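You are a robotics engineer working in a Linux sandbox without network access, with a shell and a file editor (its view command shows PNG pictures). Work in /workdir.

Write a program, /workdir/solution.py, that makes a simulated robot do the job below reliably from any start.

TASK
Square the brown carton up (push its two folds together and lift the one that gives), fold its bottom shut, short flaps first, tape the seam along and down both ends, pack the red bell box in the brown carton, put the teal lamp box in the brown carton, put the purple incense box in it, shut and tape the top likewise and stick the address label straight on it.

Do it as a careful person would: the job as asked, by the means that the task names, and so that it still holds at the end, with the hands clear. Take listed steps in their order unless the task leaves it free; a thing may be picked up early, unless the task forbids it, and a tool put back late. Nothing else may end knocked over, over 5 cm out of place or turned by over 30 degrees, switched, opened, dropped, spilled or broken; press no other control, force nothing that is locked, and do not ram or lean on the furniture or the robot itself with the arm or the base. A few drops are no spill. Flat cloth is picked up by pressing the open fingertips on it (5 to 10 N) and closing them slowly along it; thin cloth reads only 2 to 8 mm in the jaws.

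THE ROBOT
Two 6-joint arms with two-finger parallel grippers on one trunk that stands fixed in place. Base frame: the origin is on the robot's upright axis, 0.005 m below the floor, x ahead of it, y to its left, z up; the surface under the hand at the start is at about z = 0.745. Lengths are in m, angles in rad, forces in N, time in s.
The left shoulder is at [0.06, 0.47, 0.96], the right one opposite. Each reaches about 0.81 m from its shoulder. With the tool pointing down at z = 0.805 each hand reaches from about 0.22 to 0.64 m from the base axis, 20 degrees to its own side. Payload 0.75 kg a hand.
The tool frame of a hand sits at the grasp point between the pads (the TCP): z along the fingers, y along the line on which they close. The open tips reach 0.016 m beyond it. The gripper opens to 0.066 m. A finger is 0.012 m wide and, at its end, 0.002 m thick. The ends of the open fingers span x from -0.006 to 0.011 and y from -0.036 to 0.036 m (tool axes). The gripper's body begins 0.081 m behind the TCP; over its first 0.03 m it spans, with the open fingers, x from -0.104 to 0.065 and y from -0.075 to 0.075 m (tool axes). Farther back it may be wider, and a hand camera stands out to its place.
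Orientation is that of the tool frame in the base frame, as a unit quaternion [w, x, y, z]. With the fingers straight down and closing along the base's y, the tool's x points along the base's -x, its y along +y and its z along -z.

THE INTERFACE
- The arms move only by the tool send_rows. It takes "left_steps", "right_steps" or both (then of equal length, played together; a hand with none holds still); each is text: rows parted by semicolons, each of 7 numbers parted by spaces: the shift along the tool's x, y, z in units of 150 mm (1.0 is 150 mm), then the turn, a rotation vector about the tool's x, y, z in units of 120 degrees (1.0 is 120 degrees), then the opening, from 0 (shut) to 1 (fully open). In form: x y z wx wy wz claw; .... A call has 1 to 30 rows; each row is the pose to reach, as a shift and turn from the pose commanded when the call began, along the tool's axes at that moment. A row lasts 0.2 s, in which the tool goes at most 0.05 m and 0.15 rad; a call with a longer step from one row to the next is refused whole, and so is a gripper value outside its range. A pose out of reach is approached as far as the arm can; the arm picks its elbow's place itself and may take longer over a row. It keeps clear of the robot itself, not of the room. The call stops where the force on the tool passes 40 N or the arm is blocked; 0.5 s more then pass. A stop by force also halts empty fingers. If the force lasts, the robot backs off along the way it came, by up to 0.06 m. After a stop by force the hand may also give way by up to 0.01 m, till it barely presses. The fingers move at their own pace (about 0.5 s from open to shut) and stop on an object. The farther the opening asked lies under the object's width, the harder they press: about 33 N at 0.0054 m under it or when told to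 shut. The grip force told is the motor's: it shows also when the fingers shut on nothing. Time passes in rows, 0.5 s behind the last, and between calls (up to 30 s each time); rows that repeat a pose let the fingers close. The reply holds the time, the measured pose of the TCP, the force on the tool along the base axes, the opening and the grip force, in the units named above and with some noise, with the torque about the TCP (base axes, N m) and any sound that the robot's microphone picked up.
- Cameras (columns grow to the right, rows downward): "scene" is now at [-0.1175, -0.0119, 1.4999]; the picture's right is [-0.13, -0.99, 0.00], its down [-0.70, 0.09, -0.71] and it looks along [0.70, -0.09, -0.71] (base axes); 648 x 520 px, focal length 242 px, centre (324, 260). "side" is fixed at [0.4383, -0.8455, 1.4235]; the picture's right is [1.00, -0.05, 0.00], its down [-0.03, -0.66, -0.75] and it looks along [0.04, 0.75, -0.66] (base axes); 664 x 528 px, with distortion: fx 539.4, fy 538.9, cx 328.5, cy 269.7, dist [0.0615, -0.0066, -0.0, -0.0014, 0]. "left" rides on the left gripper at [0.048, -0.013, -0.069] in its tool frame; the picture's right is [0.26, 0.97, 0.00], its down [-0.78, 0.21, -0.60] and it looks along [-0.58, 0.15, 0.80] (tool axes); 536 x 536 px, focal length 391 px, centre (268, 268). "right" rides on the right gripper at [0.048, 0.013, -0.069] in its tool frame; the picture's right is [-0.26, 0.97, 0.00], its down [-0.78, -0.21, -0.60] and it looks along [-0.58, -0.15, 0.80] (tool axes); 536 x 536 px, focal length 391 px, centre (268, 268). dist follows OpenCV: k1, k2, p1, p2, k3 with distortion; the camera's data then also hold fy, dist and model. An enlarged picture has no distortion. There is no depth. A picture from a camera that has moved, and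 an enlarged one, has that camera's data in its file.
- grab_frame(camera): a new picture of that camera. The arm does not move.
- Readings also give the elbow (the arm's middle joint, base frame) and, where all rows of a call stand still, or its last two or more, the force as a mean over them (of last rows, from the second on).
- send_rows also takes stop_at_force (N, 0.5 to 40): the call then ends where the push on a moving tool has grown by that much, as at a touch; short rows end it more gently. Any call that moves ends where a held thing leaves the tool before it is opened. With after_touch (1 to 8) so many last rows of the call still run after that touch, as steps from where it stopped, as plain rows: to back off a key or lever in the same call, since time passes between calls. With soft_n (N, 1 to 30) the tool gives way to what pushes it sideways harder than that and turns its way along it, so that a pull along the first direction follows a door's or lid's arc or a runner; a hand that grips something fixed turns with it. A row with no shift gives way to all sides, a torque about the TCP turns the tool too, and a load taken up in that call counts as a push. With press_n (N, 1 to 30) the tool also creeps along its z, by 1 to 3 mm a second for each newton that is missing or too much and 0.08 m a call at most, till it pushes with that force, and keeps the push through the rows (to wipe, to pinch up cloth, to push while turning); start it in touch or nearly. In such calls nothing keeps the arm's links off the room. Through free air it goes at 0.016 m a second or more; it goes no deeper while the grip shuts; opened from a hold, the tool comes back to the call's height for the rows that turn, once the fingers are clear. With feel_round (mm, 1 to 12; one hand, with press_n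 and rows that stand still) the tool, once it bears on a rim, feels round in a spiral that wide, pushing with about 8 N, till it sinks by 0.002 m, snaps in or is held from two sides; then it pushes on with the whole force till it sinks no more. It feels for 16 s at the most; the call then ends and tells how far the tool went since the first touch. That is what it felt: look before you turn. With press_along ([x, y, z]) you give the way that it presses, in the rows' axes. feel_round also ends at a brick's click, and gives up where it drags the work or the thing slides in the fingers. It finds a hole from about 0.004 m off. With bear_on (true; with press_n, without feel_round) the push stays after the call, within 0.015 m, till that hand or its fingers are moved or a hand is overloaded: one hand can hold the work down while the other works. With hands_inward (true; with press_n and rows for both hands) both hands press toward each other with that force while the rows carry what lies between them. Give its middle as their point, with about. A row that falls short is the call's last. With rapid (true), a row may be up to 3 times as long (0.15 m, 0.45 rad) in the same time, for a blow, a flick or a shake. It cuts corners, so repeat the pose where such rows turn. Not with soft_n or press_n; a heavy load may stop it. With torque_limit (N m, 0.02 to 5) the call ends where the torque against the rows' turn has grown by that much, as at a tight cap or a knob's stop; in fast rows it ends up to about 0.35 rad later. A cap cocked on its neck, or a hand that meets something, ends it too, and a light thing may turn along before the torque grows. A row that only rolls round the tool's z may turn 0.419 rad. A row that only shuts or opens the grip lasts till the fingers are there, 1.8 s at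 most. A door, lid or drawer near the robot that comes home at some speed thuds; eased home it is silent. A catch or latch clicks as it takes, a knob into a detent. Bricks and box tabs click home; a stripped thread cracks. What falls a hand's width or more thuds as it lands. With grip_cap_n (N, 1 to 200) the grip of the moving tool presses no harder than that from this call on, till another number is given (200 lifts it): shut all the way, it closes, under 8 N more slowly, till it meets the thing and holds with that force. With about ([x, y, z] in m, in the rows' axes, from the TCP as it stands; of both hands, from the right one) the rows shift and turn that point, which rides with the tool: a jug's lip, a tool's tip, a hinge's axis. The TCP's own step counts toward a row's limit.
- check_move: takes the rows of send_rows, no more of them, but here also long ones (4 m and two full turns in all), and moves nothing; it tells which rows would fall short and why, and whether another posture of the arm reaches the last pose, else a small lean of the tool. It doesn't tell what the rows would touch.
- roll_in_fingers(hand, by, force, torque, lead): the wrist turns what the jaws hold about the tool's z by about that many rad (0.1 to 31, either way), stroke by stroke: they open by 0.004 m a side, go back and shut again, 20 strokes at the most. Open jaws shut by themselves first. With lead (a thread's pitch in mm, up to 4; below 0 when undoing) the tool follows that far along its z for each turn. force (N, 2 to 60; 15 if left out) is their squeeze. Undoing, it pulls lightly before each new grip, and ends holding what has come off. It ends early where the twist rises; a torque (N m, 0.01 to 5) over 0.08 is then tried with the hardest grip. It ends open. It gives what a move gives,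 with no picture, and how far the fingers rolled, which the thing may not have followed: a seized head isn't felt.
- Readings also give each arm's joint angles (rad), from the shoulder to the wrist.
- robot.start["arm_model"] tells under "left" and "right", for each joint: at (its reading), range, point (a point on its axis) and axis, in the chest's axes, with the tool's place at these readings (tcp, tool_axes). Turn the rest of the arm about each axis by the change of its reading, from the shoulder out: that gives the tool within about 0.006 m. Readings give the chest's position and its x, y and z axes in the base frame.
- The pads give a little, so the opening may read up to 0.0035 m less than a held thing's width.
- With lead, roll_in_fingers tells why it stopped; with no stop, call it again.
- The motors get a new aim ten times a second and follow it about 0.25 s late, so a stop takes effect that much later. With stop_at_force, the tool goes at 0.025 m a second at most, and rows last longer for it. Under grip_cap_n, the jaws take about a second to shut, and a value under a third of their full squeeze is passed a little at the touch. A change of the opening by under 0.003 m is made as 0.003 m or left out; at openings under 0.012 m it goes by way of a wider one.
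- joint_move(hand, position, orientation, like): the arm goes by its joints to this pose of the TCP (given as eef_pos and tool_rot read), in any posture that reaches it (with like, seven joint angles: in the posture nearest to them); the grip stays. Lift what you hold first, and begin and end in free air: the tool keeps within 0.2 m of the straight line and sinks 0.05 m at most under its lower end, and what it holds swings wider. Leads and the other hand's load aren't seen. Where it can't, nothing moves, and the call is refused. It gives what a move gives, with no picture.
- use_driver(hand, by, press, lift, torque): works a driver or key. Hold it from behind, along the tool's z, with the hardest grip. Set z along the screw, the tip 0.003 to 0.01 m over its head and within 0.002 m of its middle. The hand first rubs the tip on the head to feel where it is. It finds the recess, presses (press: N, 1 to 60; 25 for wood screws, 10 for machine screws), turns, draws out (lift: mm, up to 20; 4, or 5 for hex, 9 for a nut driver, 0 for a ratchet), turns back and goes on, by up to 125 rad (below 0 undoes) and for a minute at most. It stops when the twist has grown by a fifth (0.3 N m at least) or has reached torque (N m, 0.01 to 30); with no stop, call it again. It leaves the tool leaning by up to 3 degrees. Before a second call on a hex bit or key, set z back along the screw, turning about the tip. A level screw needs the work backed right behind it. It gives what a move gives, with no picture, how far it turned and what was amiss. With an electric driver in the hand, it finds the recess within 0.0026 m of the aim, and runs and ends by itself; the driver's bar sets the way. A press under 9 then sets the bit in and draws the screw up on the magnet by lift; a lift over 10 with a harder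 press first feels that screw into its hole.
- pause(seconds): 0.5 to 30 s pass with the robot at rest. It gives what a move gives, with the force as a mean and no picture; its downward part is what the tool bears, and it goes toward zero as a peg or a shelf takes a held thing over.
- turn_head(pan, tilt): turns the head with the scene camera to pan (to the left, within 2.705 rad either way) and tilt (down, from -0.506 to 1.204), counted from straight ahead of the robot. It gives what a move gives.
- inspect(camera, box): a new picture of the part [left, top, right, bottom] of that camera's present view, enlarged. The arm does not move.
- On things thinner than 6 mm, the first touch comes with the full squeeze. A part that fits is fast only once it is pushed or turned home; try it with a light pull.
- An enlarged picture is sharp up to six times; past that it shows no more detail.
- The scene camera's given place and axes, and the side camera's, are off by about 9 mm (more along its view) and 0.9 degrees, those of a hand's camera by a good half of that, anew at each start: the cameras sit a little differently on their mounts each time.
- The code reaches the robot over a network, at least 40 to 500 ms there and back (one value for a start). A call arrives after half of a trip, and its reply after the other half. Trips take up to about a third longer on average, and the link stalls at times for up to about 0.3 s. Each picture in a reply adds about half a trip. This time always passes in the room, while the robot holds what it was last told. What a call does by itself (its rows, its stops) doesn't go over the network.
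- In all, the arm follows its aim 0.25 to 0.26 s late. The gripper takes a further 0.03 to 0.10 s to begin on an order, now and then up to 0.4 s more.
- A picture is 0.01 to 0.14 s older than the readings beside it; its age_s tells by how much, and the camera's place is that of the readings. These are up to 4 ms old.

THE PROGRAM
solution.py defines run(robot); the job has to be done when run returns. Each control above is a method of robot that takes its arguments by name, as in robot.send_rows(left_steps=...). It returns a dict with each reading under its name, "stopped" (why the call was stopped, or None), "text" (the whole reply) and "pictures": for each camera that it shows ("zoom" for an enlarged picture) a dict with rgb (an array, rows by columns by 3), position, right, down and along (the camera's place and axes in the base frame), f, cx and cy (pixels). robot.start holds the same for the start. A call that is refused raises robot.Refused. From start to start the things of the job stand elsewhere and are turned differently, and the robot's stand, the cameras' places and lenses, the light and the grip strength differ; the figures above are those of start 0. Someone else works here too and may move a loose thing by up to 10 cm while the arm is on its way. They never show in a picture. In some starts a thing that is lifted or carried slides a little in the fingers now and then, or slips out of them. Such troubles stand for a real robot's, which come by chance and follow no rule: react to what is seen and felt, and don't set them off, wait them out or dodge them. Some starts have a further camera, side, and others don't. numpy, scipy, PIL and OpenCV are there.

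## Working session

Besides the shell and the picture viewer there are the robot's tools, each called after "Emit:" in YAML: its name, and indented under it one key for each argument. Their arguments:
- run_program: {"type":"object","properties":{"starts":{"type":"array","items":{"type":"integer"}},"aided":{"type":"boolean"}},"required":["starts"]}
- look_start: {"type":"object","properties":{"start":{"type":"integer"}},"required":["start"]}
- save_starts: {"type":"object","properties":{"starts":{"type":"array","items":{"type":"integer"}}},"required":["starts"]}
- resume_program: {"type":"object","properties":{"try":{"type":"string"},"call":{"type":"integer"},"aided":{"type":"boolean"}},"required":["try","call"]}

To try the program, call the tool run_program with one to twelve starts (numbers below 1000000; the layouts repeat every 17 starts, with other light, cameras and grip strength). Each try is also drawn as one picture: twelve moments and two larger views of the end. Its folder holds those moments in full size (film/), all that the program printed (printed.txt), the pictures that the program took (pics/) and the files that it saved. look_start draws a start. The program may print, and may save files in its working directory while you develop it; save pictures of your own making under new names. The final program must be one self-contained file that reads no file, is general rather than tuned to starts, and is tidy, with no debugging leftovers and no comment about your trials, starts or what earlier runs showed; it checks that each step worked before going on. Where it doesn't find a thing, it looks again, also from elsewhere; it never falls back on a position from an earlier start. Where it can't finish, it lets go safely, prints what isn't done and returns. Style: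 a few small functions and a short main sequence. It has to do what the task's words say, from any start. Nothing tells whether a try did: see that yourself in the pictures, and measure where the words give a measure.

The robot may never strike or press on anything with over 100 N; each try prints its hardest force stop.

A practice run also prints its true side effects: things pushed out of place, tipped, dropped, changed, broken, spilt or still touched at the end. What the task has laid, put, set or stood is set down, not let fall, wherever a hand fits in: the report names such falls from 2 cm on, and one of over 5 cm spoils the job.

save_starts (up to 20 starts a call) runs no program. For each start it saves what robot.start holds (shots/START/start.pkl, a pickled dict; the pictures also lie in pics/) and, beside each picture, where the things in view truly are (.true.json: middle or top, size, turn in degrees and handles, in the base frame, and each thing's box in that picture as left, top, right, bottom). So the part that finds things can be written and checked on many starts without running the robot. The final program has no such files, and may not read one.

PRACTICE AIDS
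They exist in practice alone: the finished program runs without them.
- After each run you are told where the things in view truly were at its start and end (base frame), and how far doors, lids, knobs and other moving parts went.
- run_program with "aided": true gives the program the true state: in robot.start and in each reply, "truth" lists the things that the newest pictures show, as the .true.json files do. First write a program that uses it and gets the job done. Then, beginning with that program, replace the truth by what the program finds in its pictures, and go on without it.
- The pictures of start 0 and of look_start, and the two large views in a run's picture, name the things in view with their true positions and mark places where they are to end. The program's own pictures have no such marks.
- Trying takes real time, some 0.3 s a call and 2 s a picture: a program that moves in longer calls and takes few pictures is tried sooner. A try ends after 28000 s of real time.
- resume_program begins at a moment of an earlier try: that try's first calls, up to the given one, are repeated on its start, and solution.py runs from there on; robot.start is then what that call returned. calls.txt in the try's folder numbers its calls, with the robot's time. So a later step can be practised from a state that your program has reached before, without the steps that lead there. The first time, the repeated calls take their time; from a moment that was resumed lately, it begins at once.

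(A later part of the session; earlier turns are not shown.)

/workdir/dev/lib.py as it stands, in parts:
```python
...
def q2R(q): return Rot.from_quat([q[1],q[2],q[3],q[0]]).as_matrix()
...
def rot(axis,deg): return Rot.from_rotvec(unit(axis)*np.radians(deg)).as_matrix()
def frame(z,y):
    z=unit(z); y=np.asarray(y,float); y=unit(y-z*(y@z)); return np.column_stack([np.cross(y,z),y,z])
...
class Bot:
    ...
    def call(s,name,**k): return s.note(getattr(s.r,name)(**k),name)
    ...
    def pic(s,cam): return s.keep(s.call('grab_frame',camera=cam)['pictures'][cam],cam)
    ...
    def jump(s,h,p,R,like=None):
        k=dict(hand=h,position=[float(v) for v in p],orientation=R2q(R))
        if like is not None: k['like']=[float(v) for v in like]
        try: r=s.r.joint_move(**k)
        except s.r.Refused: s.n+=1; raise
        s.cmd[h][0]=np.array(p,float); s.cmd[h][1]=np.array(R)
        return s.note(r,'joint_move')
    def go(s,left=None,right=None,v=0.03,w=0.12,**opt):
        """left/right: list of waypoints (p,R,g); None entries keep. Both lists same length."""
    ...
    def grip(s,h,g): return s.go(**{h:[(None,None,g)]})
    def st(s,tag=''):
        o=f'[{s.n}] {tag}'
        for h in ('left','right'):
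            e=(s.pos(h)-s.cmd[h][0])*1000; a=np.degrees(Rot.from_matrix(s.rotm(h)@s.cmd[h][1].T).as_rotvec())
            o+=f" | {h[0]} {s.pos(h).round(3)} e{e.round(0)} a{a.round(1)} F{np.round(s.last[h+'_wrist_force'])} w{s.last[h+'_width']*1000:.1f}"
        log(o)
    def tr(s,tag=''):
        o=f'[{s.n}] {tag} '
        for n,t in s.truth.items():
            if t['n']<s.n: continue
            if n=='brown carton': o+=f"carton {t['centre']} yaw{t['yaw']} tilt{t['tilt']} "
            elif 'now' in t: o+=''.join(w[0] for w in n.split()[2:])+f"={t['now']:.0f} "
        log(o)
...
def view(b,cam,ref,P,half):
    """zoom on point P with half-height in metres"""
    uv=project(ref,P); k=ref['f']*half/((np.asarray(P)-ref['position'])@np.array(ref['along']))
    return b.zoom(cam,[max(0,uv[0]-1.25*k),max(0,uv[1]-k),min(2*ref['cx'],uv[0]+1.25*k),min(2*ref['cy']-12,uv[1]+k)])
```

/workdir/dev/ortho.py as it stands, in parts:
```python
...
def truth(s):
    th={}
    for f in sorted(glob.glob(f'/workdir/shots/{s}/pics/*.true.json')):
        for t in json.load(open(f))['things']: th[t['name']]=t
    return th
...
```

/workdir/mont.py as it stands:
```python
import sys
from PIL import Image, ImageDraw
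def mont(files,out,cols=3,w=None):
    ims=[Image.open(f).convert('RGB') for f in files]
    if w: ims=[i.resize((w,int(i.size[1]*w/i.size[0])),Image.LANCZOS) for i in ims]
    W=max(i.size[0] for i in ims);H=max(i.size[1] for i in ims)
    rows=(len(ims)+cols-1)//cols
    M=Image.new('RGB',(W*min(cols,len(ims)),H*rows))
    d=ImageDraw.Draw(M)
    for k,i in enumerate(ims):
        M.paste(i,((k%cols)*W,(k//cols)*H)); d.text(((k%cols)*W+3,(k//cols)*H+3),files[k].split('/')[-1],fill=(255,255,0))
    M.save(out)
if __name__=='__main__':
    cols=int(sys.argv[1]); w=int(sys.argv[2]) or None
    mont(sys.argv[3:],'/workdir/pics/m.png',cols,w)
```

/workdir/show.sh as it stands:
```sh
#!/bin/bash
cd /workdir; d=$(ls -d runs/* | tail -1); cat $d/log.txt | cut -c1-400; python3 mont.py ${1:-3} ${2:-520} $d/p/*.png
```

Emit:
resume_program:
  try: "008_start0"
  call: 13
  aided: true

```text
start 0: the program ran to its end; ended at 47 s after 18 calls; force stops 0; side effects: carton is still touched; picture: runs/009_start0/film.png
truly, at the start (base frame, m): brown carton middle [0.411, -0.132, 0.747], turned -82.0 degrees; red bell box middle [0.431, 0.189, 0.794], turned -82.0 degrees; brown carton inside top [0.367, -0.138, 0.833], turned -82.0 degrees; teal lamp box middle [0.445, 0.09, 0.787], turned -82.0 degrees; purple incense box middle [0.522, 0.151, 0.775], turned -82.0 degrees; address label middle [0.3, 0.12, 0.832], turned -82.0 degrees; label feeder middle [0.325, 0.124, 0.794], turned -82.0 degrees; order board middle [0.394, 0.133, 0.751], turned -82.0 degrees; brown carton back bottom flap middle [0.342, -0.313, 0.756], turned to 0.0 degrees (shut 90.0, open 0.0); brown carton front bottom flap middle [0.318, -0.145, 0.747], turned to 0.0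 degrees (shut 90.0, open 0.0); brown carton back wall middle [0.435, -0.3, 0.756], turned to 178.0 degrees (shut 90.0, open 0.0); brown carton left bottom flap middle [0.317, -0.11, 0.753], turned to 0.0 degrees (shut 90.0, open 0.0); brown carton left wall middle [0.406, -0.097, 0.753], turned to 2.0 degrees (shut 90.0, open 0.0); brown carton right bottom flap middle [0.351, -0.348, 0.75], turned to -0.0 degrees (shut 90.0, open 0.0); brown carton right wall middle [0.44, -0.335, 0.75], turned to 2.0 degrees (shut 90.0, open 0.0); brown carton left top flap middle [0.495, -0.085, 0.753], turned to 0.0 degrees (shut 90.0, open 0.0)
truly, at the end (base frame, m): brown carton middle [0.414, -0.196, 0.747], turned -81.0 degrees; red bell box middle [0.426, 0.201, 0.794], turned -82.0 degrees; brown carton inside top [0.37, -0.203, 0.833], turned -81.0 degrees; teal lamp box middle [0.441, 0.102, 0.787], turned -82.0 degrees; purple incense box middle [0.517, 0.164, 0.775], turned -81.0 degrees; address label middle [0.291, 0.141, 0.832], turned -77.0 degrees; brown carton left wall middle [0.409, -0.161, 0.753], turned to 2.0 degrees (shut 90.0, open 0.0); brown carton left top flap middle [0.497, -0.147, 0.753], turned to 0.1 degrees (shut 90.0, open 0.0); brown carton left bottom flap middle [0.32, -0.176, 0.753], turned to 0.1 degrees (shut 90.0, open 0.0); brown carton front top flap middle [0.507, -0.181, 0.747], turned to 0.1 degrees (shut 90.0, open 0.0); brown carton front bottom flap middle [0.321, -0.211, 0.747], turned to 0.1 degrees (shut 90.0, open 0.0); order board middle [0.389, 0.145, 0.751], turned -81.0 degrees; label feeder middle [0.316, 0.147, 0.794], turned -77.0 degrees; brown carton back wall middle [0.441, -0.364, 0.756], turned to 178.0 degrees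 (shut 90.0, open 0.0); brown carton back top flap middle [0.533, -0.349, 0.756], turned to 0.1 degrees (shut 90.0, open 0.0); brown carton back bottom flap middle [0.348, -0.379, 0.756], turned to 0.1 degrees (shut 90.0, open 0.0)
truly, parts that move: brown carton back bottom flap turns from 90 (shut) to 0 (open) degrees: 0 at the start, 0 to 0.1 on the way, 0.1 at the end; brown carton front bottom flap turns from 90 (shut) to 0 (open) degrees: 0 at the start, 0 to 0.1 on the way, 0.1 at the end; brown carton back wall turns from 90 (shut) to 0 (open) degrees: 178 at the start, 173.2 to 178 on the way, 178 at the end; brown carton left bottom flap turns from 90 (shut) to 0 (open) degrees: 0 at the start, 0 to 0.1 on the way, 0.1 at the end; brown carton left wall turns from 90 (shut) to 0 (open) degrees: 2 at the start, 2 to 6.8 on the way, 2 at the end; brown carton right bottom flap turns from 90 (shut) to 0 (open) degrees: -0 at the start, -0 to -0 on the way, -0 at the end; brown carton right wall turns from 90 (shut) to 0 (open) degrees: 2 at the start, 2 to 6.8 on the way, 2 at the end; brown carton left top flap turns from 90 (shut) to 0 (open) degrees: 0 at the start, 0 to 0.1 on the way, 0.1 at the end
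```

```bash
cd /workdir; ./show.sh 3 480; d=$(ls -d runs/* | tail -1); cat $d/calls.txt | tr '\n' ';'
```

```text
[14]  | l [ 0.404 -0.03   0.768] e[ 3. 10. -2.] a[ 1.8  0.7 -0.1] F[-12.  24.  16.] w66.2 | r [ 0.448 -0.383  0.791] e[  3. -37. -18.] a[-2.5  0.1 -1.4] F[  5. -29.  -7.] w66.2
[14] 0.035 carton [0.411, -0.121, 0.747] yaw-82.0 tilt0 fbf=0 bw=173 lbf=0 lw=7 rbf=-0 rw=7 ltf=0 ftf=0 btf=0 rtf=-0 
[15]  | l [ 0.404 -0.03   0.768] e[ 3. 11. -2.] a[ 1.8  0.7 -0.2] F[-13.  24.  18.] w65.9 | r [ 0.447 -0.383  0.799] e[  2. -37. -19.] a[-2.5  0.5 -1.5] F[  2. -28.  -7.] w66.2
[15] 0.045 carton [0.411, -0.121, 0.75] yaw-82.0 tilt2 fbf=0 bw=174 lbf=0 lw=6 rbf=-0 rw=6 ltf=0 ftf=0 btf=0 rtf=-0 
[16]  | l [ 0.404 -0.03   0.768] e[ 3. 11. -2.] a[ 1.8  0.6 -0.1] F[-11.  20.  15.] w65.9 | r [ 0.444 -0.385  0.807] e[ -6.  -9. -17.] a[-1.3  1.9 -0. ] F[-1. -6. -6.] w65.9
[16] 0.045 carton [0.41, -0.121, 0.754] yaw-83.0 tilt3 fbf=0 bw=176 lbf=0 lw=4 rbf=-0 rw=4 ltf=0 ftf=0 btf=0 rtf=-0 
[17]  | l [ 0.405 -0.031  0.768] e[ 4.  9. -2.] a[1.5 0.7 0.6] F[-4. 11. 12.] w65.9 | r [ 0.446 -0.4    0.812] e[ -7.   1. -12.] a[-0.1  1.9  0. ] F[-5.  0. -5.] w65.9
[17] released carton [0.41, -0.124, 0.747] yaw-83.0 tilt0 fbf=0 bw=178 lbf=0 lw=2 rbf=-0 rw=2 ltf=0 ftf=0 btf=0 rtf=-0 
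[18]  | l [ 0.394 -0.004  0.766] e[-3. -3.  4.] a[ 0.2 -0.4 -0.4] F[-1. -2.  8.] w0.0 | r [ 0.446 -0.4    0.812] e[ -7.   0. -12.] a[-0.1  1.9  0. ] F[-5.  1. -4.] w65.9
[18] closed carton [0.413, -0.142, 0.747] yaw-83.0 tilt0 bbf=0 bw=178 lbf=0 lw=2 rbf=-0 rw=2 ltf=0 btf=0 rtf=-0 
[20]  | l [ 0.394 -0.004  0.765] e[-3. -3.  1.] a[ 0.2 -0.4 -0.6] F[ 1. -2.  8.] w0.0 | r [ 0.442 -0.368  0.827] e[ -6.  -2. -17.] a[-0.3  2.3  0. ] F[ 4. -0. -8.] w65.9
[20] 20 carton [0.413, -0.142, 0.747] yaw-83.0 tilt0 bbf=0 bw=178 lbf=0 lw=2 rbf=-0 rw=2 ltf=0 btf=0 rtf=-0 
[22]  | l [ 0.405 -0.041  0.759] e[ 2.  4. -4.] a[0.8 0.2 0.3] F[ 1. -3.  4.] w0.0 | r [ 0.443 -0.364  0.896] e[ -5.  -2. -20.] a[-0.4  2.6 -0. ] F[-0.  0. -7.] w65.9
[22] 50 carton [0.416, -0.171, 0.747] yaw-82.0 tilt0 bbf=0 fbf=0 bw=178 lbf=0 lw=2 rw=2 ltf=0 ftf=0 btf=0 rtf=-0 
[24]  | l [ 0.406 -0.062  0.756] e[ 0.  3. -7.] a[ 0.8  0.5 -0.3] F[2. 1. 4.] w0.0 | r [ 0.436 -0.309  0.934] e[ -4.  -3. -19.] a[-0.6  2.7  0.3] F[ 1. -1. -7.] w65.9
[24] 80 carton [0.414, -0.196, 0.747] yaw-81.0 tilt0 bbf=0 fbf=0 bw=178 lbf=0 lw=2 rw=2 ltf=0 ftf=0 btf=0 
[26]  | l [ 0.406 -0.061  0.756] e[ 0.  3. -7.] a[ 0.7  0.5 -0.3] F[2. 0. 3.] w0.0 | r [ 0.432 -0.28   0.939] e[ -4.  -3. -16.] a[-0.9  2.5  0.2] F[-1. -2. -5.] w65.9
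[26] 90 carton [0.414, -0.196, 0.747] yaw-81.0 tilt0 bbf=0 fbf=0 bw=178 lbf=0 lw=2 ltf=0 ftf=0 btf=0 
[28]  carton [0.414, -0.196, 0.747] yaw-81.0 tilt0 bbf=0 fbf=0 bw=178 lbf=0 lw=2 ltf=0 ftf=0 btf=0 
[29]  carton [0.414, -0.196, 0.747] yaw-81.0 tilt0 bbf=0 fbf=0 bw=178 lbf=0 lw=2 ltf=0 ftf=0 btf=0 
[30]  carton [0.414, -0.196, 0.747] yaw-81.0 tilt0 bbf=0 fbf=0 bw=178 lbf=0 lw=2 ltf=0 ftf=0 btf=0 
1 1.4 s joint_move;2 3.0 s joint_move;3 4.9 s send_rows;4 6.2 s send_rows;5 6.4 s grab_frame;6 6.7 s grab_frame;7 6.9 s inspect;8 7.2 s inspect;9 8.6 s send_rows;10 9.9 s send_rows;11 11.0 s send_rows;12 12.1 s send_rows;13 13.2 s send_rows;14 14.5 s send_rows;15 15.6 s send_rows;16 17.6 s send_rows;17 19.4 s send_rows;18 23.3 s send_rows;19 23.5 s grab_frame;20 25.5 s send_rows;21 25.7 s grab_frame;22 28.3 s send_rows;23 28.5 s grab_frame;24 31.0 s send_rows;25 31.1 s grab_frame;26 32.8 s send_rows;27 32.9 s grab_frame;28 37.0 s send_rows;29 41.6 s pause;30 46.3 s pause;31 46.5 s inspect;
```

View /workdir/pics/m.png

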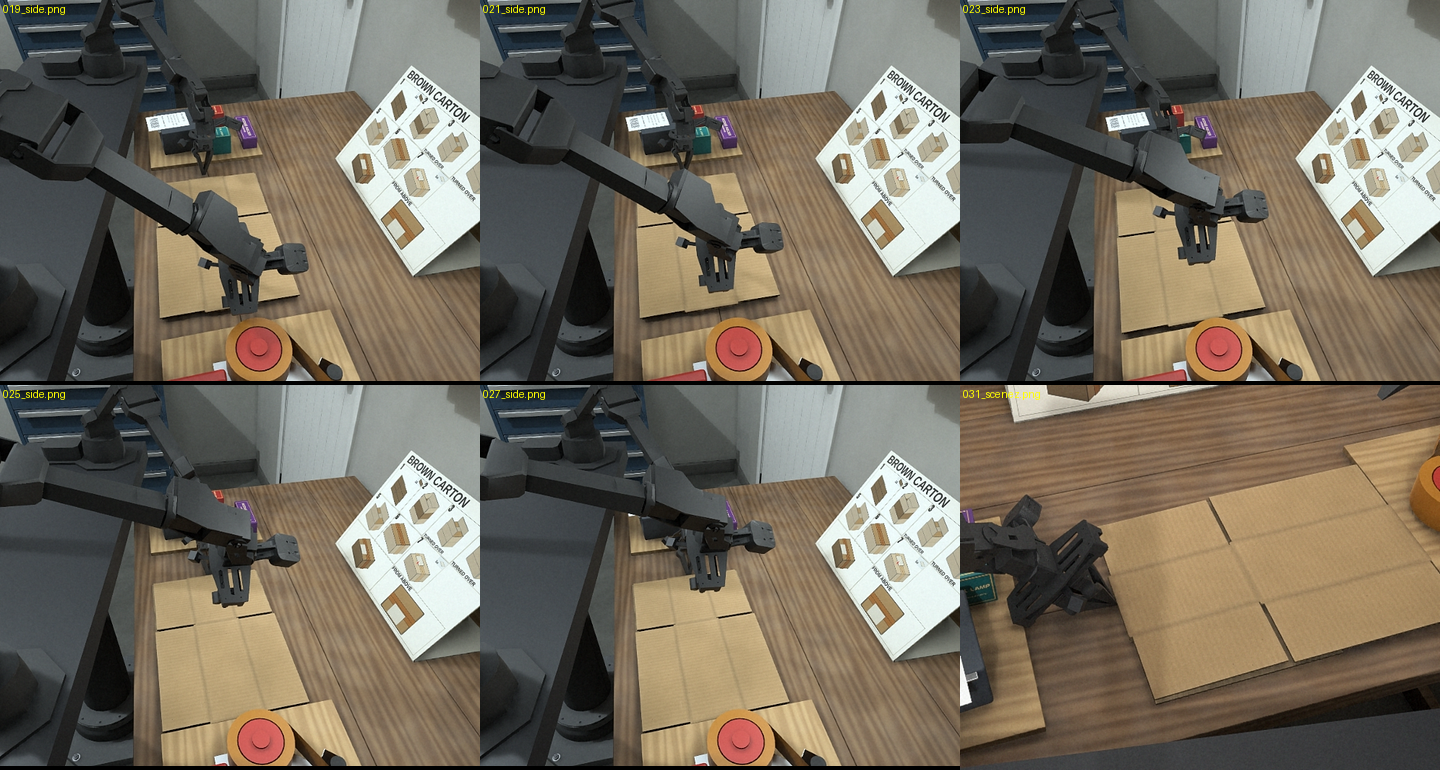

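```bash
cd /workdir; cat > solution.py <<'EOF'
import sys; sys.path.insert(0,'/workdir/dev')
from lib import *
def run(robot):
    b=Bot(robot,('008_start0',13))
    S=pickle.load(open('/workdir/shots/0/start.pkl','rb'))['pictures']
    c=b.truth['brown carton']; Rz=rot(Z,c['yaw']+90); v=Rz@X; u=-Rz@Y
    zt=c['foot_top_z'][0]
    L=np.array([*c['centre'][:2],zt])-0.12*u
    def RL(a): return rot(v,-a)@frame(-Z,-u)
    def RR(a): return rot(v,a)@frame(-Z,-u)
    def atl(p,a,g=1): return (p-RL(a)@[0.003,0.033*g,0.016],RL(a),g)
    def atr(p,a): return (p-RR(a)@[0.003,-0.033,0.016],RR(a),1)
    F0=L+0.41*u
    th=lambda: b.truth['brown carton left wall']['now']
    for d,z in ((0.04,0.035),(0.043,0.04),(0.046,0.045),(0.048,0.05),(0.05,0.06),(0.052,0.07),(0.054,0.08),(0.056,0.09),(0.058,0.1)):
        r=b.go(right=[atr(F0-d*u+z*Z,25)],v=0.005); b.st(); b.tr(z)
        if z==0.045:
            view(b,'scene',S['scene'],L+0.0*u+0.02*Z,0.05);view(b,'scene',S['scene'],F0+0.02*Z,0.05); b.pic('left'); b.pic('right')
        if r['stopped'] or th()>16: break
    b.pic('left');b.pic('side')
EOF
```

```text
(no output)
```

Emit:
resume_program:
  try: "008_start0"
  call: 13
  aided: true

```text
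start 0: the program ran to its end; ended at 25 s after 14 calls; force stops 1, the hardest at 41 N; side effects: none; picture: runs/010_start0/film.png
truly, at the start (base frame, m): brown carton middle [0.411, -0.132, 0.747], turned -82.0 degrees; red bell box middle [0.431, 0.189, 0.794], turned -82.0 degrees; brown carton inside top [0.367, -0.138, 0.833], turned -82.0 degrees; teal lamp box middle [0.445, 0.09, 0.787], turned -82.0 degrees; purple incense box middle [0.522, 0.151, 0.775], turned -82.0 degrees; address label middle [0.3, 0.12, 0.832], turned -82.0 degrees; label feeder middle [0.325, 0.124, 0.794], turned -82.0 degrees; order board middle [0.394, 0.133, 0.751], turned -82.0 degrees; brown carton back bottom flap middle [0.342, -0.313, 0.756], turned to 0.0 degrees (shut 90.0, open 0.0); brown carton front bottom flap middle [0.318, -0.145, 0.747], turned to 0.0 degrees (shut 90.0, open 0.0); brown carton back wall middle [0.435, -0.3, 0.756], turned to 178.0 degrees (shut 90.0, open 0.0); brown carton left bottom flap middle [0.317, -0.11, 0.753], turned to 0.0 degrees (shut 90.0, open 0.0); brown carton left wall middle [0.406, -0.097, 0.753], turned to 2.0 degrees (shut 90.0, open 0.0); brown carton right bottom flap middle [0.351, -0.348, 0.75], turned to -0.0 degrees (shut 90.0, open 0.0); brown carton right wall middle [0.44, -0.335, 0.75], turned to 2.0 degrees (shut 90.0, open 0.0); brown carton left top flap middle [0.495, -0.085, 0.753], turned to 0.0 degrees (shut 90.0, open 0.0)
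truly, at the end (base frame, m): brown carton middle [0.413, -0.122, 0.747], turned -82.0 degrees; red bell box middle [0.431, 0.189, 0.794], turned -82.0 degrees; brown carton inside top [0.368, -0.127, 0.833], turned -82.0 degrees; teal lamp box middle [0.445, 0.09, 0.787], turned -82.0 degrees; purple incense box middle [0.522, 0.151, 0.775], turned -82.0 degrees; address label middle [0.3, 0.12, 0.832], turned -82.0 degrees; brown carton left wall middle [0.408, -0.087, 0.753], turned to 2.0 degrees (shut 90.0, open 0.0); brown carton left top flap middle [0.497, -0.075, 0.753], turned to 0.2 degrees (shut 90.0, open 0.0); brown carton right wall middle [0.44, -0.325, 0.75], turned to 2.0 degrees (shut 90.0, open 0.0); brown carton left bottom flap middle [0.319, -0.099, 0.753], turned to 0.2 degrees (shut 90.0, open 0.0); brown carton back wall middle [0.435, -0.29, 0.756], turned to 178.0 degrees (shut 90.0, open 0.0); brown carton front top flap middle [0.506, -0.109, 0.747], turned to -0.0 degrees (shut 90.0, open 0.0); brown carton right top flap middle [0.529, -0.313, 0.75], turned to 0.0 degrees (shut 90.0, open 0.0); brown carton front bottom flap middle [0.32, -0.134, 0.747], turned to -0.0 degrees (shut 90.0, open 0.0); brown carton right bottom flap middle [0.351, -0.337, 0.75], turned to 0.0 degrees (shut 90.0, open 0.0); brown carton back top flap middle [0.528, -0.277, 0.756], turned to 0.4 degrees (shut 90.0, open 0.0)
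truly, parts that move: brown carton back bottom flap turns from 90 (shut) to 0 (open) degrees: 0 at the start, 0 to 0 on the way, 0 at the end; brown carton front bottom flap turns from 90 (shut) to 0 (open) degrees: 0 at the start, 0 to 0 on the way, -0 at the end; brown carton back wall turns from 90 (shut) to 0 (open) degrees: 178 at the start, 173 to 178 on the way, 178 at the end; brown carton left bottom flap turns from 90 (shut) to 0 (open) degrees: 0 at the start, 0 to 0.2 on the way, 0.2 at the end; brown carton left wall turns from 90 (shut) to 0 (open) degrees: 2 at the start, 2 to 7 on the way, 2 at the end; brown carton right bottom flap turns from 90 (shut) to 0 (open) degrees: -0 at the start, -0 to -0 on the way, 0 at the end; brown carton right wall turns from 90 (shut) to 0 (open) degrees: 2 at the start, 2 to 7 on the way, 2 at the end; brown carton left top flap turns from 90 (shut) to 0 (open) degrees: 0 at the start, 0 to 0.2 on the way, 0.2 at the end
```

```bash
cd /workdir; ./show.sh 3 480
```

```text
[14]  | l [ 0.404 -0.03   0.768] e[ 3. 10. -2.] a[ 1.8  0.7 -0.1] F[-12.  24.  16.] w66.2 | r [ 0.448 -0.383  0.791] e[  3. -37. -18.] a[-2.5  0.1 -1.4] F[  5. -29.  -7.] w66.2
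[14] 0.035 bbf=0 fbf=0 bw=173 lbf=0 lw=7 rbf=-0 rw=7 ltf=0 ftf=0 btf=0 rtf=-0 
[15]  | l [ 0.404 -0.03   0.768] e[ 3. 11. -2.] a[ 1.8  0.7 -0.1] F[-13.  24.  17.] w65.9 | r [ 0.448 -0.383  0.794] e[  3. -40. -19.] a[-2.5  0.2 -1.9] F[  4. -29.  -8.] w66.2
[15] 0.04 bbf=0 fbf=0 bw=173 lbf=0 lw=7 rbf=-0 rw=7 ltf=0 ftf=0 btf=0 rtf=-0 
[16]  | l [ 0.404 -0.03   0.768] e[ 3. 11. -2.] a[ 1.8  0.7 -0.1] F[-12.  24.  17.] w65.9 | r [ 0.448 -0.383  0.801] e[  4. -43. -18.] a[-2.5  0.3 -2.4] F[  4. -31.  -7.] w66.2
[16] 0.045 bbf=0 fbf=0 bw=174 lbf=0 lw=6 rbf=-0 rw=6 ltf=0 ftf=0 btf=0 rtf=-0 
[21]  | l [ 0.405 -0.03   0.768] e[ 3. 11. -2.] a[ 1.8  0.7 -0.1] F[-12.  24.  17.] w65.9 | r [ 0.449 -0.383  0.804] e[  4. -45. -19.] a[-2.5  0.7 -2.8] F[  2. -32.  -7.] w66.2
[21] 0.05 bbf=0 fbf=0 bw=176 lbf=0 lw=4 rbf=-0 rw=4 ltf=0 ftf=0 btf=0 rtf=-0 
[22]  | l [ 0.405 -0.029  0.768] e[ 4. 11. -2.] a[1.8 0.7 0. ] F[-12.  24.  17.] w66.2 | r [ 0.45  -0.382  0.815] e[  5. -46. -19.] a[-2.4  0.8 -3.3] F[  2. -32.  -7.] w66.2
[22] 0.06 bbf=0 fbf=0 bw=178 lbf=0 lw=2 rbf=-0 rw=2 ltf=0 ftf=0 btf=0 rtf=-0 
[23]  | l [ 0.405 -0.029  0.768] e[ 4. 11. -2.] a[ 1.7  0.7 -0.4] F[-14.  28.  19.] w65.9 | r [ 0.448 -0.382  0.819] e[  4. -47. -24.] a[-2.6  1.1 -3.1] F[  6. -32. -12.] w66.2
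[23] 0.07 bbf=0 fbf=0 bw=178 lbf=0 lw=2 rbf=-0 rw=2 ltf=0 ftf=0 btf=0 rtf=-0 
[24]  | l [ 0.405 -0.029  0.77 ] e[ 4. 11. -0.] a[ 1.7  0.5 -0.5] F[-15.  29.  20.] w65.9 | r [ 0.448 -0.381  0.829] e[  5. -49. -24.] a[-2.7  1.4 -3.3] F[  4. -33. -12.] w66.2
[24] 0.08 bbf=0 fbf=0 bw=178 lbf=0 lw=2 rbf=-0 rw=2 ltf=0 ftf=0 btf=0 rtf=-0 
[25] send_rows: stopped in row 3 (left hand): the force on the tool passed its limit at 41 N (the readings are from after the stop); the commanded pose is now the measured one []
[25]  | l [ 0.406 -0.029  0.772] e[ 5. 12.  2.] a[ 1.7  0.5 -0.5] F[-9. 10.  0.] w65.9 | r [ 0.449 -0.38   0.838] e[0. 0. 0.] a[0. 0. 0.] F[-2.  0.  4.] w65.9
[25] 0.09 bbf=0 fbf=0 bw=178 lbf=0 lw=2 rbf=-0 rw=2 ltf=0 ftf=0 btf=0 rtf=-0 
```

View /workdir/pics/m.png

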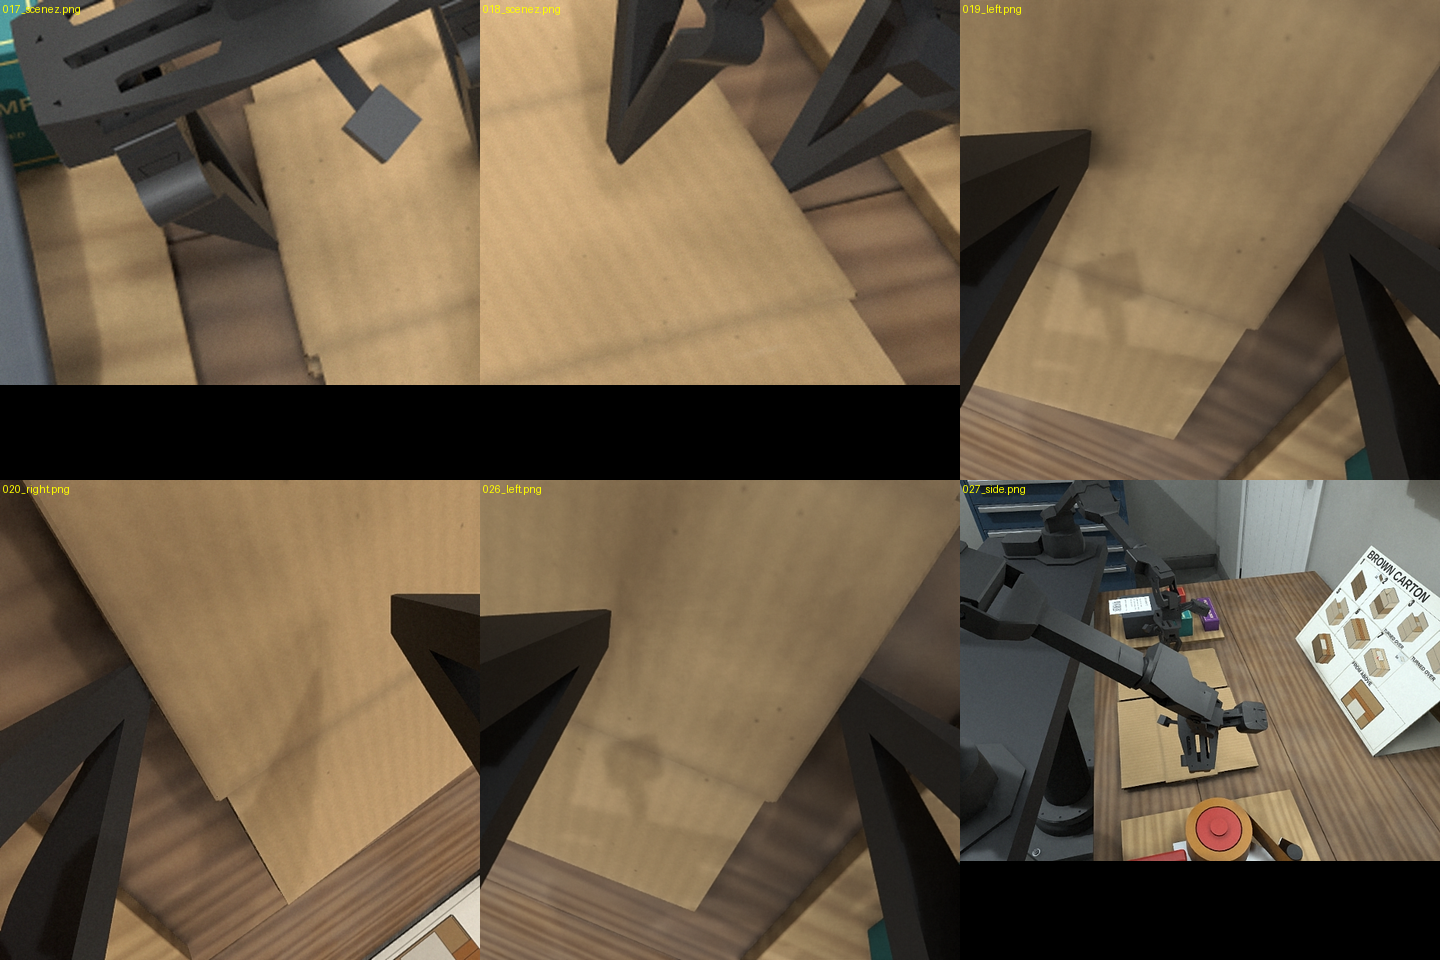

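```bash
cd /workdir; cat > solution.py <<'EOF'
import sys; sys.path.insert(0,'/workdir/dev')
from lib import *
def run(robot):
    b=Bot(robot)
    S=robot.start['pictures']
    c=b.truth['brown carton']; Rz=rot(Z,c['yaw']+90); v=Rz@X; u=-Rz@Y
    zt=c['foot_top_z'][0]
    L=np.array([*c['centre'][:2],zt])-0.12*u
    def RL(a): return rot(v,-a)@frame(-Z,-u)
    def RR(a): return rot(v,a)@frame(-Z,-u)
    def atl(p,a,g=0): return (p-RL(a)@[0.003,0.033*g,0.016],RL(a),g)
    def atr(p,a): return (p-RR(a)@[0.003,-0.033,0.016],RR(a),1)
    F0=L+0.41*u
    b.grip('left',0)
    b.jump('left',*atl(L-0.015*u+0.08*Z,8)[:2])
    b.jump('right',*atr(F0+0.015*u+0.08*Z,18)[:2]); b.st()
    b.go(left=[atl(L-0.015*u+0.004*Z,8)],right=[atr(F0+0.015*u+0.006*Z,18)],v=0.015); b.st()
    b.go(left=[atl(L+0.002*u+0.004*Z,8)],right=[atr(F0-0.012*u+0.008*Z,18)],v=0.005); b.st(); b.tr()
    def pose(th,sh,a,sq):
        l=L+sh*u; t=np.radians(th)
        F=l+(0.24+0.17*np.cos(t))*u+0.17*np.sin(t)*Z
        return atl(l+0.002*u+(0.004+0.004*a/43)*Z,a,0),atr(F-sq*u+0.018*Z,28)
    for seq in [[(10,0,8,.012),(20,0,8,.012)],[(20,.03,20,.012)],[(20,.05,35,.012)],[(20,.06,40,.02)],[(25,.07,45,.025)],[(t,.07,47,.02) for t in (30,40,50)],[(t,.07,47,.012) for t in (60,70,80)],[(t,.07,47,.008) for t in (85,90)]]:
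        P=[pose(*t) for t in seq]
        r=b.go(left=[p[0] for p in P],right=[p[1] for p in P],v=0.01); b.st(); b.tr(seq[-1])
        if seq[-1][0] in (25,90): b.pic('side')
        if r['stopped']: return
    view(b,'scene',S['scene'],L+0.2*u+0.08*Z,0.25)
    p=b.cmd['right'][0]
    b.go(right=[(p+0.04*u,)],v=0.01); b.tr()
    b.go(right=[(p+0.08*u,),(p+0.1*u+0.1*Z,)],v=0.01); b.tr()
    for i in range(2): b.call('pause',seconds=4); b.tr()
    view(b,'scene',S['scene'],L+0.2*u+0.08*Z,0.25)
EOF
```

```text
(no output)
```

Emit:
run_program:
  starts: [0]
  aided: true

```text
start 0: the program ran to its end; ended at 13 s after 8 calls; force stops 1, the hardest at 40 N; side effects: none; picture: runs/011_start0/film.png
truly, at the start (base frame, m): brown carton middle [0.411, -0.132, 0.747], turned -82.0 degrees; red bell box middle [0.431, 0.189, 0.794], turned -82.0 degrees; brown carton inside top [0.367, -0.138, 0.833], turned -82.0 degrees; teal lamp box middle [0.445, 0.09, 0.787], turned -82.0 degrees; purple incense box middle [0.522, 0.151, 0.775], turned -82.0 degrees; address label middle [0.3, 0.12, 0.832], turned -82.0 degrees; label feeder middle [0.325, 0.124, 0.794], turned -82.0 degrees; order board middle [0.394, 0.133, 0.751], turned -82.0 degrees; brown carton back bottom flap middle [0.342, -0.313, 0.756], turned to 0.0 degrees (shut 90.0, open 0.0); brown carton front bottom flap middle [0.318, -0.145, 0.747], turned to 0.0 degrees (shut 90.0, open 0.0); brown carton back wall middle [0.435, -0.3, 0.756], turned to 178.0 degrees (shut 90.0, open 0.0); brown carton left bottom flap middle [0.317, -0.11, 0.753], turned to 0.0 degrees (shut 90.0, open 0.0); brown carton left wall middle [0.406, -0.097, 0.753], turned to 2.0 degrees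 (shut 90.0, open 0.0); brown carton right bottom flap middle [0.351, -0.348, 0.75], turned to -0.0 degrees (shut 90.0, open 0.0); brown carton right wall middle [0.44, -0.335, 0.75], turned to 2.0 degrees (shut 90.0, open 0.0); brown carton left top flap middle [0.495, -0.085, 0.753], turned to 0.0 degrees (shut 90.0, open 0.0)
truly, at the end (base frame, m): brown carton middle [0.409, -0.119, 0.747], turned -83.0 degrees; red bell box middle [0.431, 0.189, 0.794], turned -82.0 degrees; brown carton inside top [0.365, -0.125, 0.833], turned -83.0 degrees; teal lamp box middle [0.445, 0.09, 0.787], turned -82.0 degrees; purple incense box middle [0.522, 0.152, 0.775], turned -82.0 degrees; address label middle [0.3, 0.121, 0.832], turned -82.0 degrees; brown carton left wall middle [0.404, -0.084, 0.753], turned to 2.0 degrees (shut 90.0, open 0.0); brown carton left top flap middle [0.494, -0.073, 0.753], turned to 0.2 degrees (shut 90.0, open 0.0); brown carton left bottom flap middle [0.315, -0.095, 0.753], turned to 0.2 degrees (shut 90.0, open 0.0); brown carton front top flap middle [0.502, -0.108, 0.747], turned to -0.0 degrees (shut 90.0, open 0.0); brown carton front bottom flap middle [0.316, -0.131, 0.747], turned to -0.0 degrees (shut 90.0, open 0.0); red tape gun middle [0.454, -0.555, 0.786], turned 8.0 degrees; brown carton right wall middle [0.434, -0.323, 0.75], turned to 2.0 degrees (shut 90.0, open 0.0); brown carton right top flap middle [0.523, -0.312, 0.75], turned to 0.0 degrees (shut 90.0, open 0.0); tape gun board middle [0.49, -0.55, 0.751], turned -82.0 degrees; brown carton back wall middle [0.43, -0.288, 0.756], turned to 178.0 degrees (shut 90.0, open 0.0)
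truly, parts that move: brown carton back bottom flap turns from 90 (shut) to 0 (open) degrees: 0 at the start, 0 to 0 on the way, 0 at the end; brown carton front bottom flap turns from 90 (shut) to 0 (open) degrees: 0 at the start, 0 to 0 on the way, -0 at the end; brown carton back wall turns from 90 (shut) to 0 (open) degrees: 178 at the start, 178 to 178 on the way, 178 at the end; brown carton left bottom flap turns from 90 (shut) to 0 (open) degrees: 0 at the start, 0 to 0.2 on the way, 0.2 at the end; brown carton left wall turns from 90 (shut) to 0 (open) degrees: 2 at the start, 2 to 2.1 on the way, 2 at the end; brown carton right bottom flap turns from 90 (shut) to 0 (open) degrees: -0 at the start, -0 to -0 on the way, 0 at the end; brown carton right wall turns from 90 (shut) to 0 (open) degrees: 2 at the start, 2 to 2 on the way, 2 at the end; brown carton left top flap turns from 90 (shut) to 0 (open) degrees: 0 at the start, 0 to 0.2 on the way, 0.2 at the end
```

```bash
cd /workdir; ./show.sh 4 480
```

```text
[3]  | l [0.39  0.008 0.833] e[-5.  4. -8.] a[ 1.   0.8 -0.4] F[-12.  15.   2.] w0.0 | r [ 0.452 -0.407  0.85 ] e[-1.  1. -0.] a[-0.1  0.3  0.3] F[ 2. -0.  6.] w65.9
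[4]  | l [0.394 0.005 0.769] e[-1.  1.  4.] a[0.3 0.2 0.1] F[ 3. -4. 15.] w0.0 | r [ 0.453 -0.407  0.776] e[ 0.  0. -0.] a[-0.   0.3  0.1] F[ 3. -1.  5.] w65.9
[5]  | l [ 0.402 -0.005  0.767] e[5. 8. 2.] a[0.5 0.3 0.9] F[-16.  26.  15.] w0.0 | r [ 0.448 -0.386  0.773] e[-1. -5. -6.] a[-0.2  0.7  0.2] F[ 6. -4.  0.] w65.9
[5]  carton [0.411, -0.125, 0.747] yaw-82.0 tilt0 bbf=0 bw=178 lbf=0 lw=2 rbf=-0 rw=2 ltf=0 rtf=-0 btf=0 
[6]  | l [ 0.402 -0.005  0.767] e[5. 7. 2.] a[0.7 0.1 0.7] F[ 2.  4. 18.] w0.0 | r [ 0.443 -0.388  0.831] e[ -5. -12. -20.] a[-0.9  2.1 -0.6] F[ 0. -9. -6.] w65.9
[6] (20, 0, 8, 0.012) carton [0.41, -0.125, 0.763] yaw-83.0 tilt8 bbf=0 bw=178 lbf=0 lw=2 rbf=-0 rw=2 ltf=0 rtf=-0 btf=0 
[7]  | l [ 0.409 -0.041  0.786] e[ 8. -2. 20.] a[-0.7 -0.7  0.8] F[ 9. -7. 25.] w0.0 | r [ 0.445 -0.404  0.837] e[ -7.   1. -14.] a[ 0.1  2.2 -0. ] F[-4. -0. -5.] w65.9
[7] (20, 0.03, 20, 0.012) carton [0.409, -0.119, 0.747] yaw-83.0 tilt0 fbf=-0 bw=178 lbf=0 lw=2 rbf=0 rw=2 ltf=0 ftf=-0 rtf=0 
[8] send_rows: stopped in row 3 (left hand): the force on the tool passed its limit at 40 N (the readings are from after the stop); the commanded pose is now the measured one []
[8]  | l [ 0.412 -0.07   0.807] e[0. 0. 0.] a[0. 0. 0.] F[-8.  9.  0.] w0.0 | r [ 0.45  -0.423  0.842] e[0. 0. 0.] a[0. 0. 0.] F[ 2. -0.  1.] w65.9
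[8] (20, 0.05, 35, 0.012) carton [0.409, -0.119, 0.747] yaw-83.0 tilt0 fbf=-0 bw=178 lbf=0 lw=2 rw=2 ltf=0 ftf=-0 rtf=0 Traceback (most recent call last):
  File "/workdir/mont.py", line 15, in <module>
    mont(sys.argv[3:],'/workdir/pics/m.png',cols,w)
    ~~~~^^^^^^^^^^^^^^^^^^^^^^^^^^^^^^^^^^^^^^^^^^^
  File "/workdir/mont.py", line 4, in mont
    ims=[Image.open(f).convert('RGB') for f in files]
         ~~~~~~~~~~^^^
    fp = builtins.open(filename, "rb")
FileNotFoundError: [Errno 2] No such file or directory: 'runs/011_start0/p/*.png'
```

View /workdir/pics/m.png

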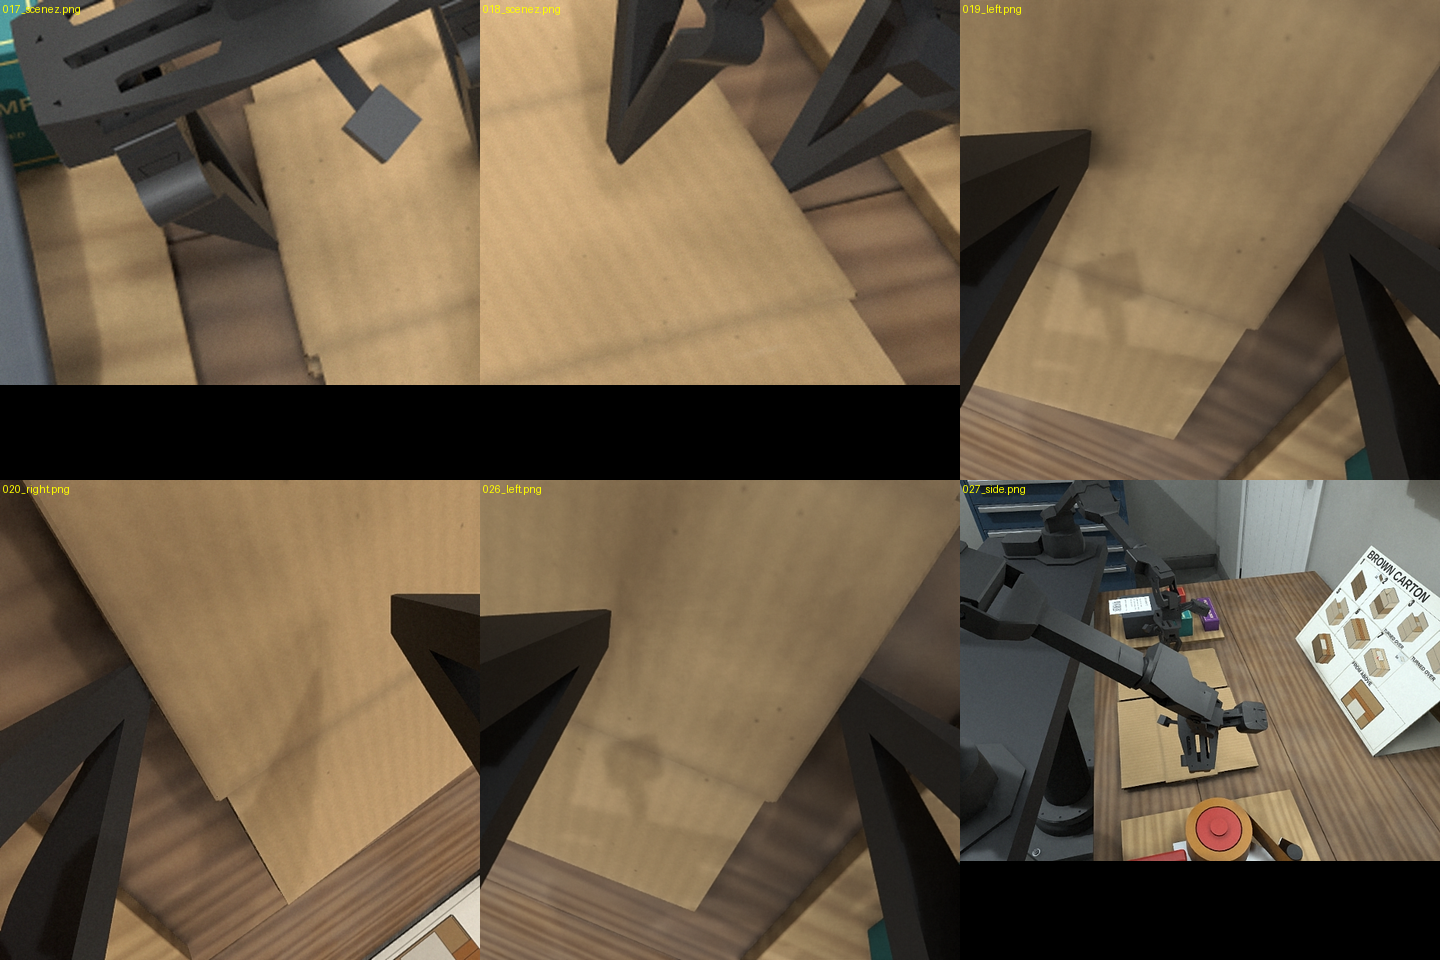

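```bash
cd /workdir
cat > dev/kin.py <<'EOF'
import numpy as np
from lib import *
SH={'left':np.array([0.06,0.47,0.96]),'right':np.array([0.06,-0.47,0.96])}
L1=np.hypot(0.3,0.06); A1=np.arctan2(0.06,0.3); L2=0.3; L3=0.1997
LO=np.array([-3.054,-1.815,0.035,-3.054,-1.8326,-3.054]); HI=np.array([3.054,1.2217,3.1067,3.054,2.199,3.054])
SG={'right':np.ones(6),'left':np.array([-1,1,1,-1,1,-1.])}
T0=np.array([[0,0,1],[0,1,0],[-1,0,0.]])
def Rx(a): c,s=np.cos(a),np.sin(a); return np.array([[1,0,0],[0,c,-s],[0,s,c]])
def Ry(a): c,s=np.cos(a),np.sin(a); return np.array([[c,0,s],[0,1,0],[-s,0,c]])
def Rz_(a): c,s=np.cos(a),np.sin(a); return np.array([[c,-s,0],[s,c,0],[0,0,1]])
def fk(h,q,jac=False):
    q=np.asarray(q)*SG[h]
    R0=Rz_(q[0]); R1=R0@Ry(q[1]); E=SH[h]+R1@[0.06,0,0.3]
    R2=R1@Ry(q[2]-np.pi/2); W=E+R2@[L2,0,0]; R3=R2@Rx(q[3]); R4=R3@Ry(q[4]); R5=R4@Rx(q[5])
    p=W+R5@[L3,0,0]
    if not jac: return p,R5@T0
    ax=[Z,R0[:,1],R0[:,1],R2[:,0],R3[:,1],R4[:,0]]; pt=[SH[h],SH[h],E,W,W,W]
    J=np.array([np.r_[np.cross(a,p-o),a] for a,o in zip(ax,pt)]).T*SG[h]
    return p,R5@T0,J,E,W
def ik(h,p,R,near=None):
    W=p-L3*R[:,2]-SH[h]; q0=np.arctan2(W[1],W[0]); r=np.hypot(W[0],W[1]); d=np.hypot(r,W[2])
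    if d>L1+L2: return None
    a=np.arccos((L1**2+d*d-L2**2)/(2*L1*d)); e=np.arccos((L1**2+L2**2-d*d)/(2*L1*L2))
    q1=np.arctan2(r,W[2])-a-A1; q2=np.pi-e+A1
    M=(Rz_(q0)@Ry(q1+q2-np.pi/2)).T@R@T0.T
    q4=np.arccos(np.clip(M[0,0],-1,1)); q3=np.arctan2(M[1,0],-M[2,0]); q5=np.arctan2(M[0,1],M[0,2])
    wrap=lambda x:(x+np.pi)%(2*np.pi)-np.pi
    S=[np.array([q0,q1,q2,q3,q4,q5])*SG[h],np.array([q0,q1,q2,wrap(q3+np.pi),-q4,wrap(q5+np.pi)])*SG[h]]
    if near is None: return min(S,key=lambda s:abs(s[3]))
    return min(S,key=lambda s:np.abs(s-near).sum())
def reach(h,p,R): return np.linalg.norm(p-L3*R[:,2]-SH[h])
def q6(r,h): return np.delete(np.array(r[h+'_joint angles']),2)
def boxpts(lo,hi,step=0.01):
    g=[np.linspace(a,b,max(2,int(np.ceil(abs(b-a)/step))+1)) for a,b in zip(lo,hi)]
    P=np.stack(np.meshgrid(*g,indexing='ij'),-1); m=np.ones(P.shape[:3],bool); m[1:-1,1:-1,1:-1]=0
    return P[m]
def handpts(h,g):
    s=1 if h=='right' else -1
    parts={'bar':np.vstack([boxpts([-.02,-.075,-.10],[.025,.075,-.075]),boxpts([-.03,-.03,-.10],[.033,.03,-.09])]),
     'cam':boxpts([.046,s*.016-.011,-.09],[.066,s*.016+.011,-.069]),
     'd405':np.array([[x,y,z] for x,z in [(-.03,-.1),(-.05,-.11),(-.07,-.095),(-.088,-.082),(-.097,-.092),(-.104,-.104),(-.085,-.118),(-.066,-.128),(-.04,-.125)] for y in (-.025,-.008,.008,.025)]),
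     'wrist':boxpts([-.03,-.028,-.23],[.03,.028,-.10],0.015)}
    f=[]
    for t in np.linspace(0,1,7):
        for x in (-.003-.019*t,.009+.021*t):
            for y in (.006*t,.002+.024*t):
                f+=[[x,k*(y+.033*g),.016-.058*t] for k in (1,-1)]
    f+=[[x,k*(.026+.033*g),z] for x in (-.02,.025) for k in (1,-1) for z in (-.055,-.07)]
    parts['fing']=np.array(f)
    return parts
def boxdist(P,c,R,half):
    d=np.abs((P-c)@R)-half
    return np.linalg.norm(np.maximum(d,0),axis=-1)+np.minimum(d.max(-1),0)
def obstacles(T):
    ob={}
    for n in ('red bell box','teal lamp box','purple incense box','label feeder','order board','tape gun board'):
        if n in T: ob[n.split()[-2] if 'box' in n or 'board' in n else 'feeder']=(np.array(T[n]['centre']),rot(Z,T[n]['yaw']),np.array(T[n]['size'])/2)
    if 'red tape gun' in T:
        t=T['red tape gun']; R=rot(Z,t['yaw']); ob['roll']=(np.array(t['centre'])+R@[0.03,0.005,0],R,np.array([.05,.057,.029]))
    return ob
def clear(h,pose,ob,zt,lim=0.01):
    p,R,g=pose; out=[]
    for k,P in handpts(h,g).items():
        W=p+P@R.T
        if k!='fing' and W[:,2].min()-zt<lim: out.append(f'{k}-table {1000*(W[:,2].min()-zt):.0f}')
        for n,b in ob.items():
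            d=boxdist(W,*b).min()
            if d<lim: out.append(f'{k}-{n} {1000*d:.0f}')
    return f'reach {reach(h,p,R):.3f} '+' '.join(out)
if __name__=='__main__':
    import glob
    for f in sorted(glob.glob('/workdir/runs/*/hist.pkl'))[:5]:
        H=pickle.load(open(f,'rb'))[-1]['last']
        for h in SH:
            p,R=fk(h,q6(H,h)); print(h,p-H[h+'_eef_pos'],Rot.from_matrix(R.T@q2R(H[h+'_tool_rot'])).magnitude(),ik(h,p,R,q6(H,h))-q6(H,h))
EOF
cd dev; python3 kin.py
```

```text
left [ 0.0004  0.     -0.0002] 0.001185502202513748 [-0. -0. -0. -0.  0. -0.]
right [ 0.0004 -0.     -0.0002] 0.0011663489621875347 [-0. -0.  0.  0. -0.  0.]
left [ 0.0004  0.     -0.0002] 0.001185502202513748 [-0. -0. -0. -0.  0. -0.]
right [ 0.0002  0.     -0.0003] 0.0016715566740581325 [-0.  0.  0.  0. -0.  0.]
left [ 0.0004  0.     -0.0002] 0.001185502202513748 [-0. -0. -0. -0.  0. -0.]
right [ 0.0001 -0.0003 -0.0002] 0.0013502454087865989 [-0. -0. -0. -0.  0. -0.]
left [ 0.0003 -0.0001 -0.0003] 0.0019386578643456945 [ 0.  0. -0. -0.  0.  0.]
right [0.0002 0.0003 0.0003] 0.002246685611936371 [ 0. -0. -0. -0.  0.  0.]
left [-0.0003 -0.0001 -0.0004] 0.0030703205893921064 [-0.  0.  0.  0. -0. -0.]
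right [ 0.0001 -0.0002 -0.0003] 0.0033219511836822314 [ 0. -0.  0.  0.  0.  0.]
```

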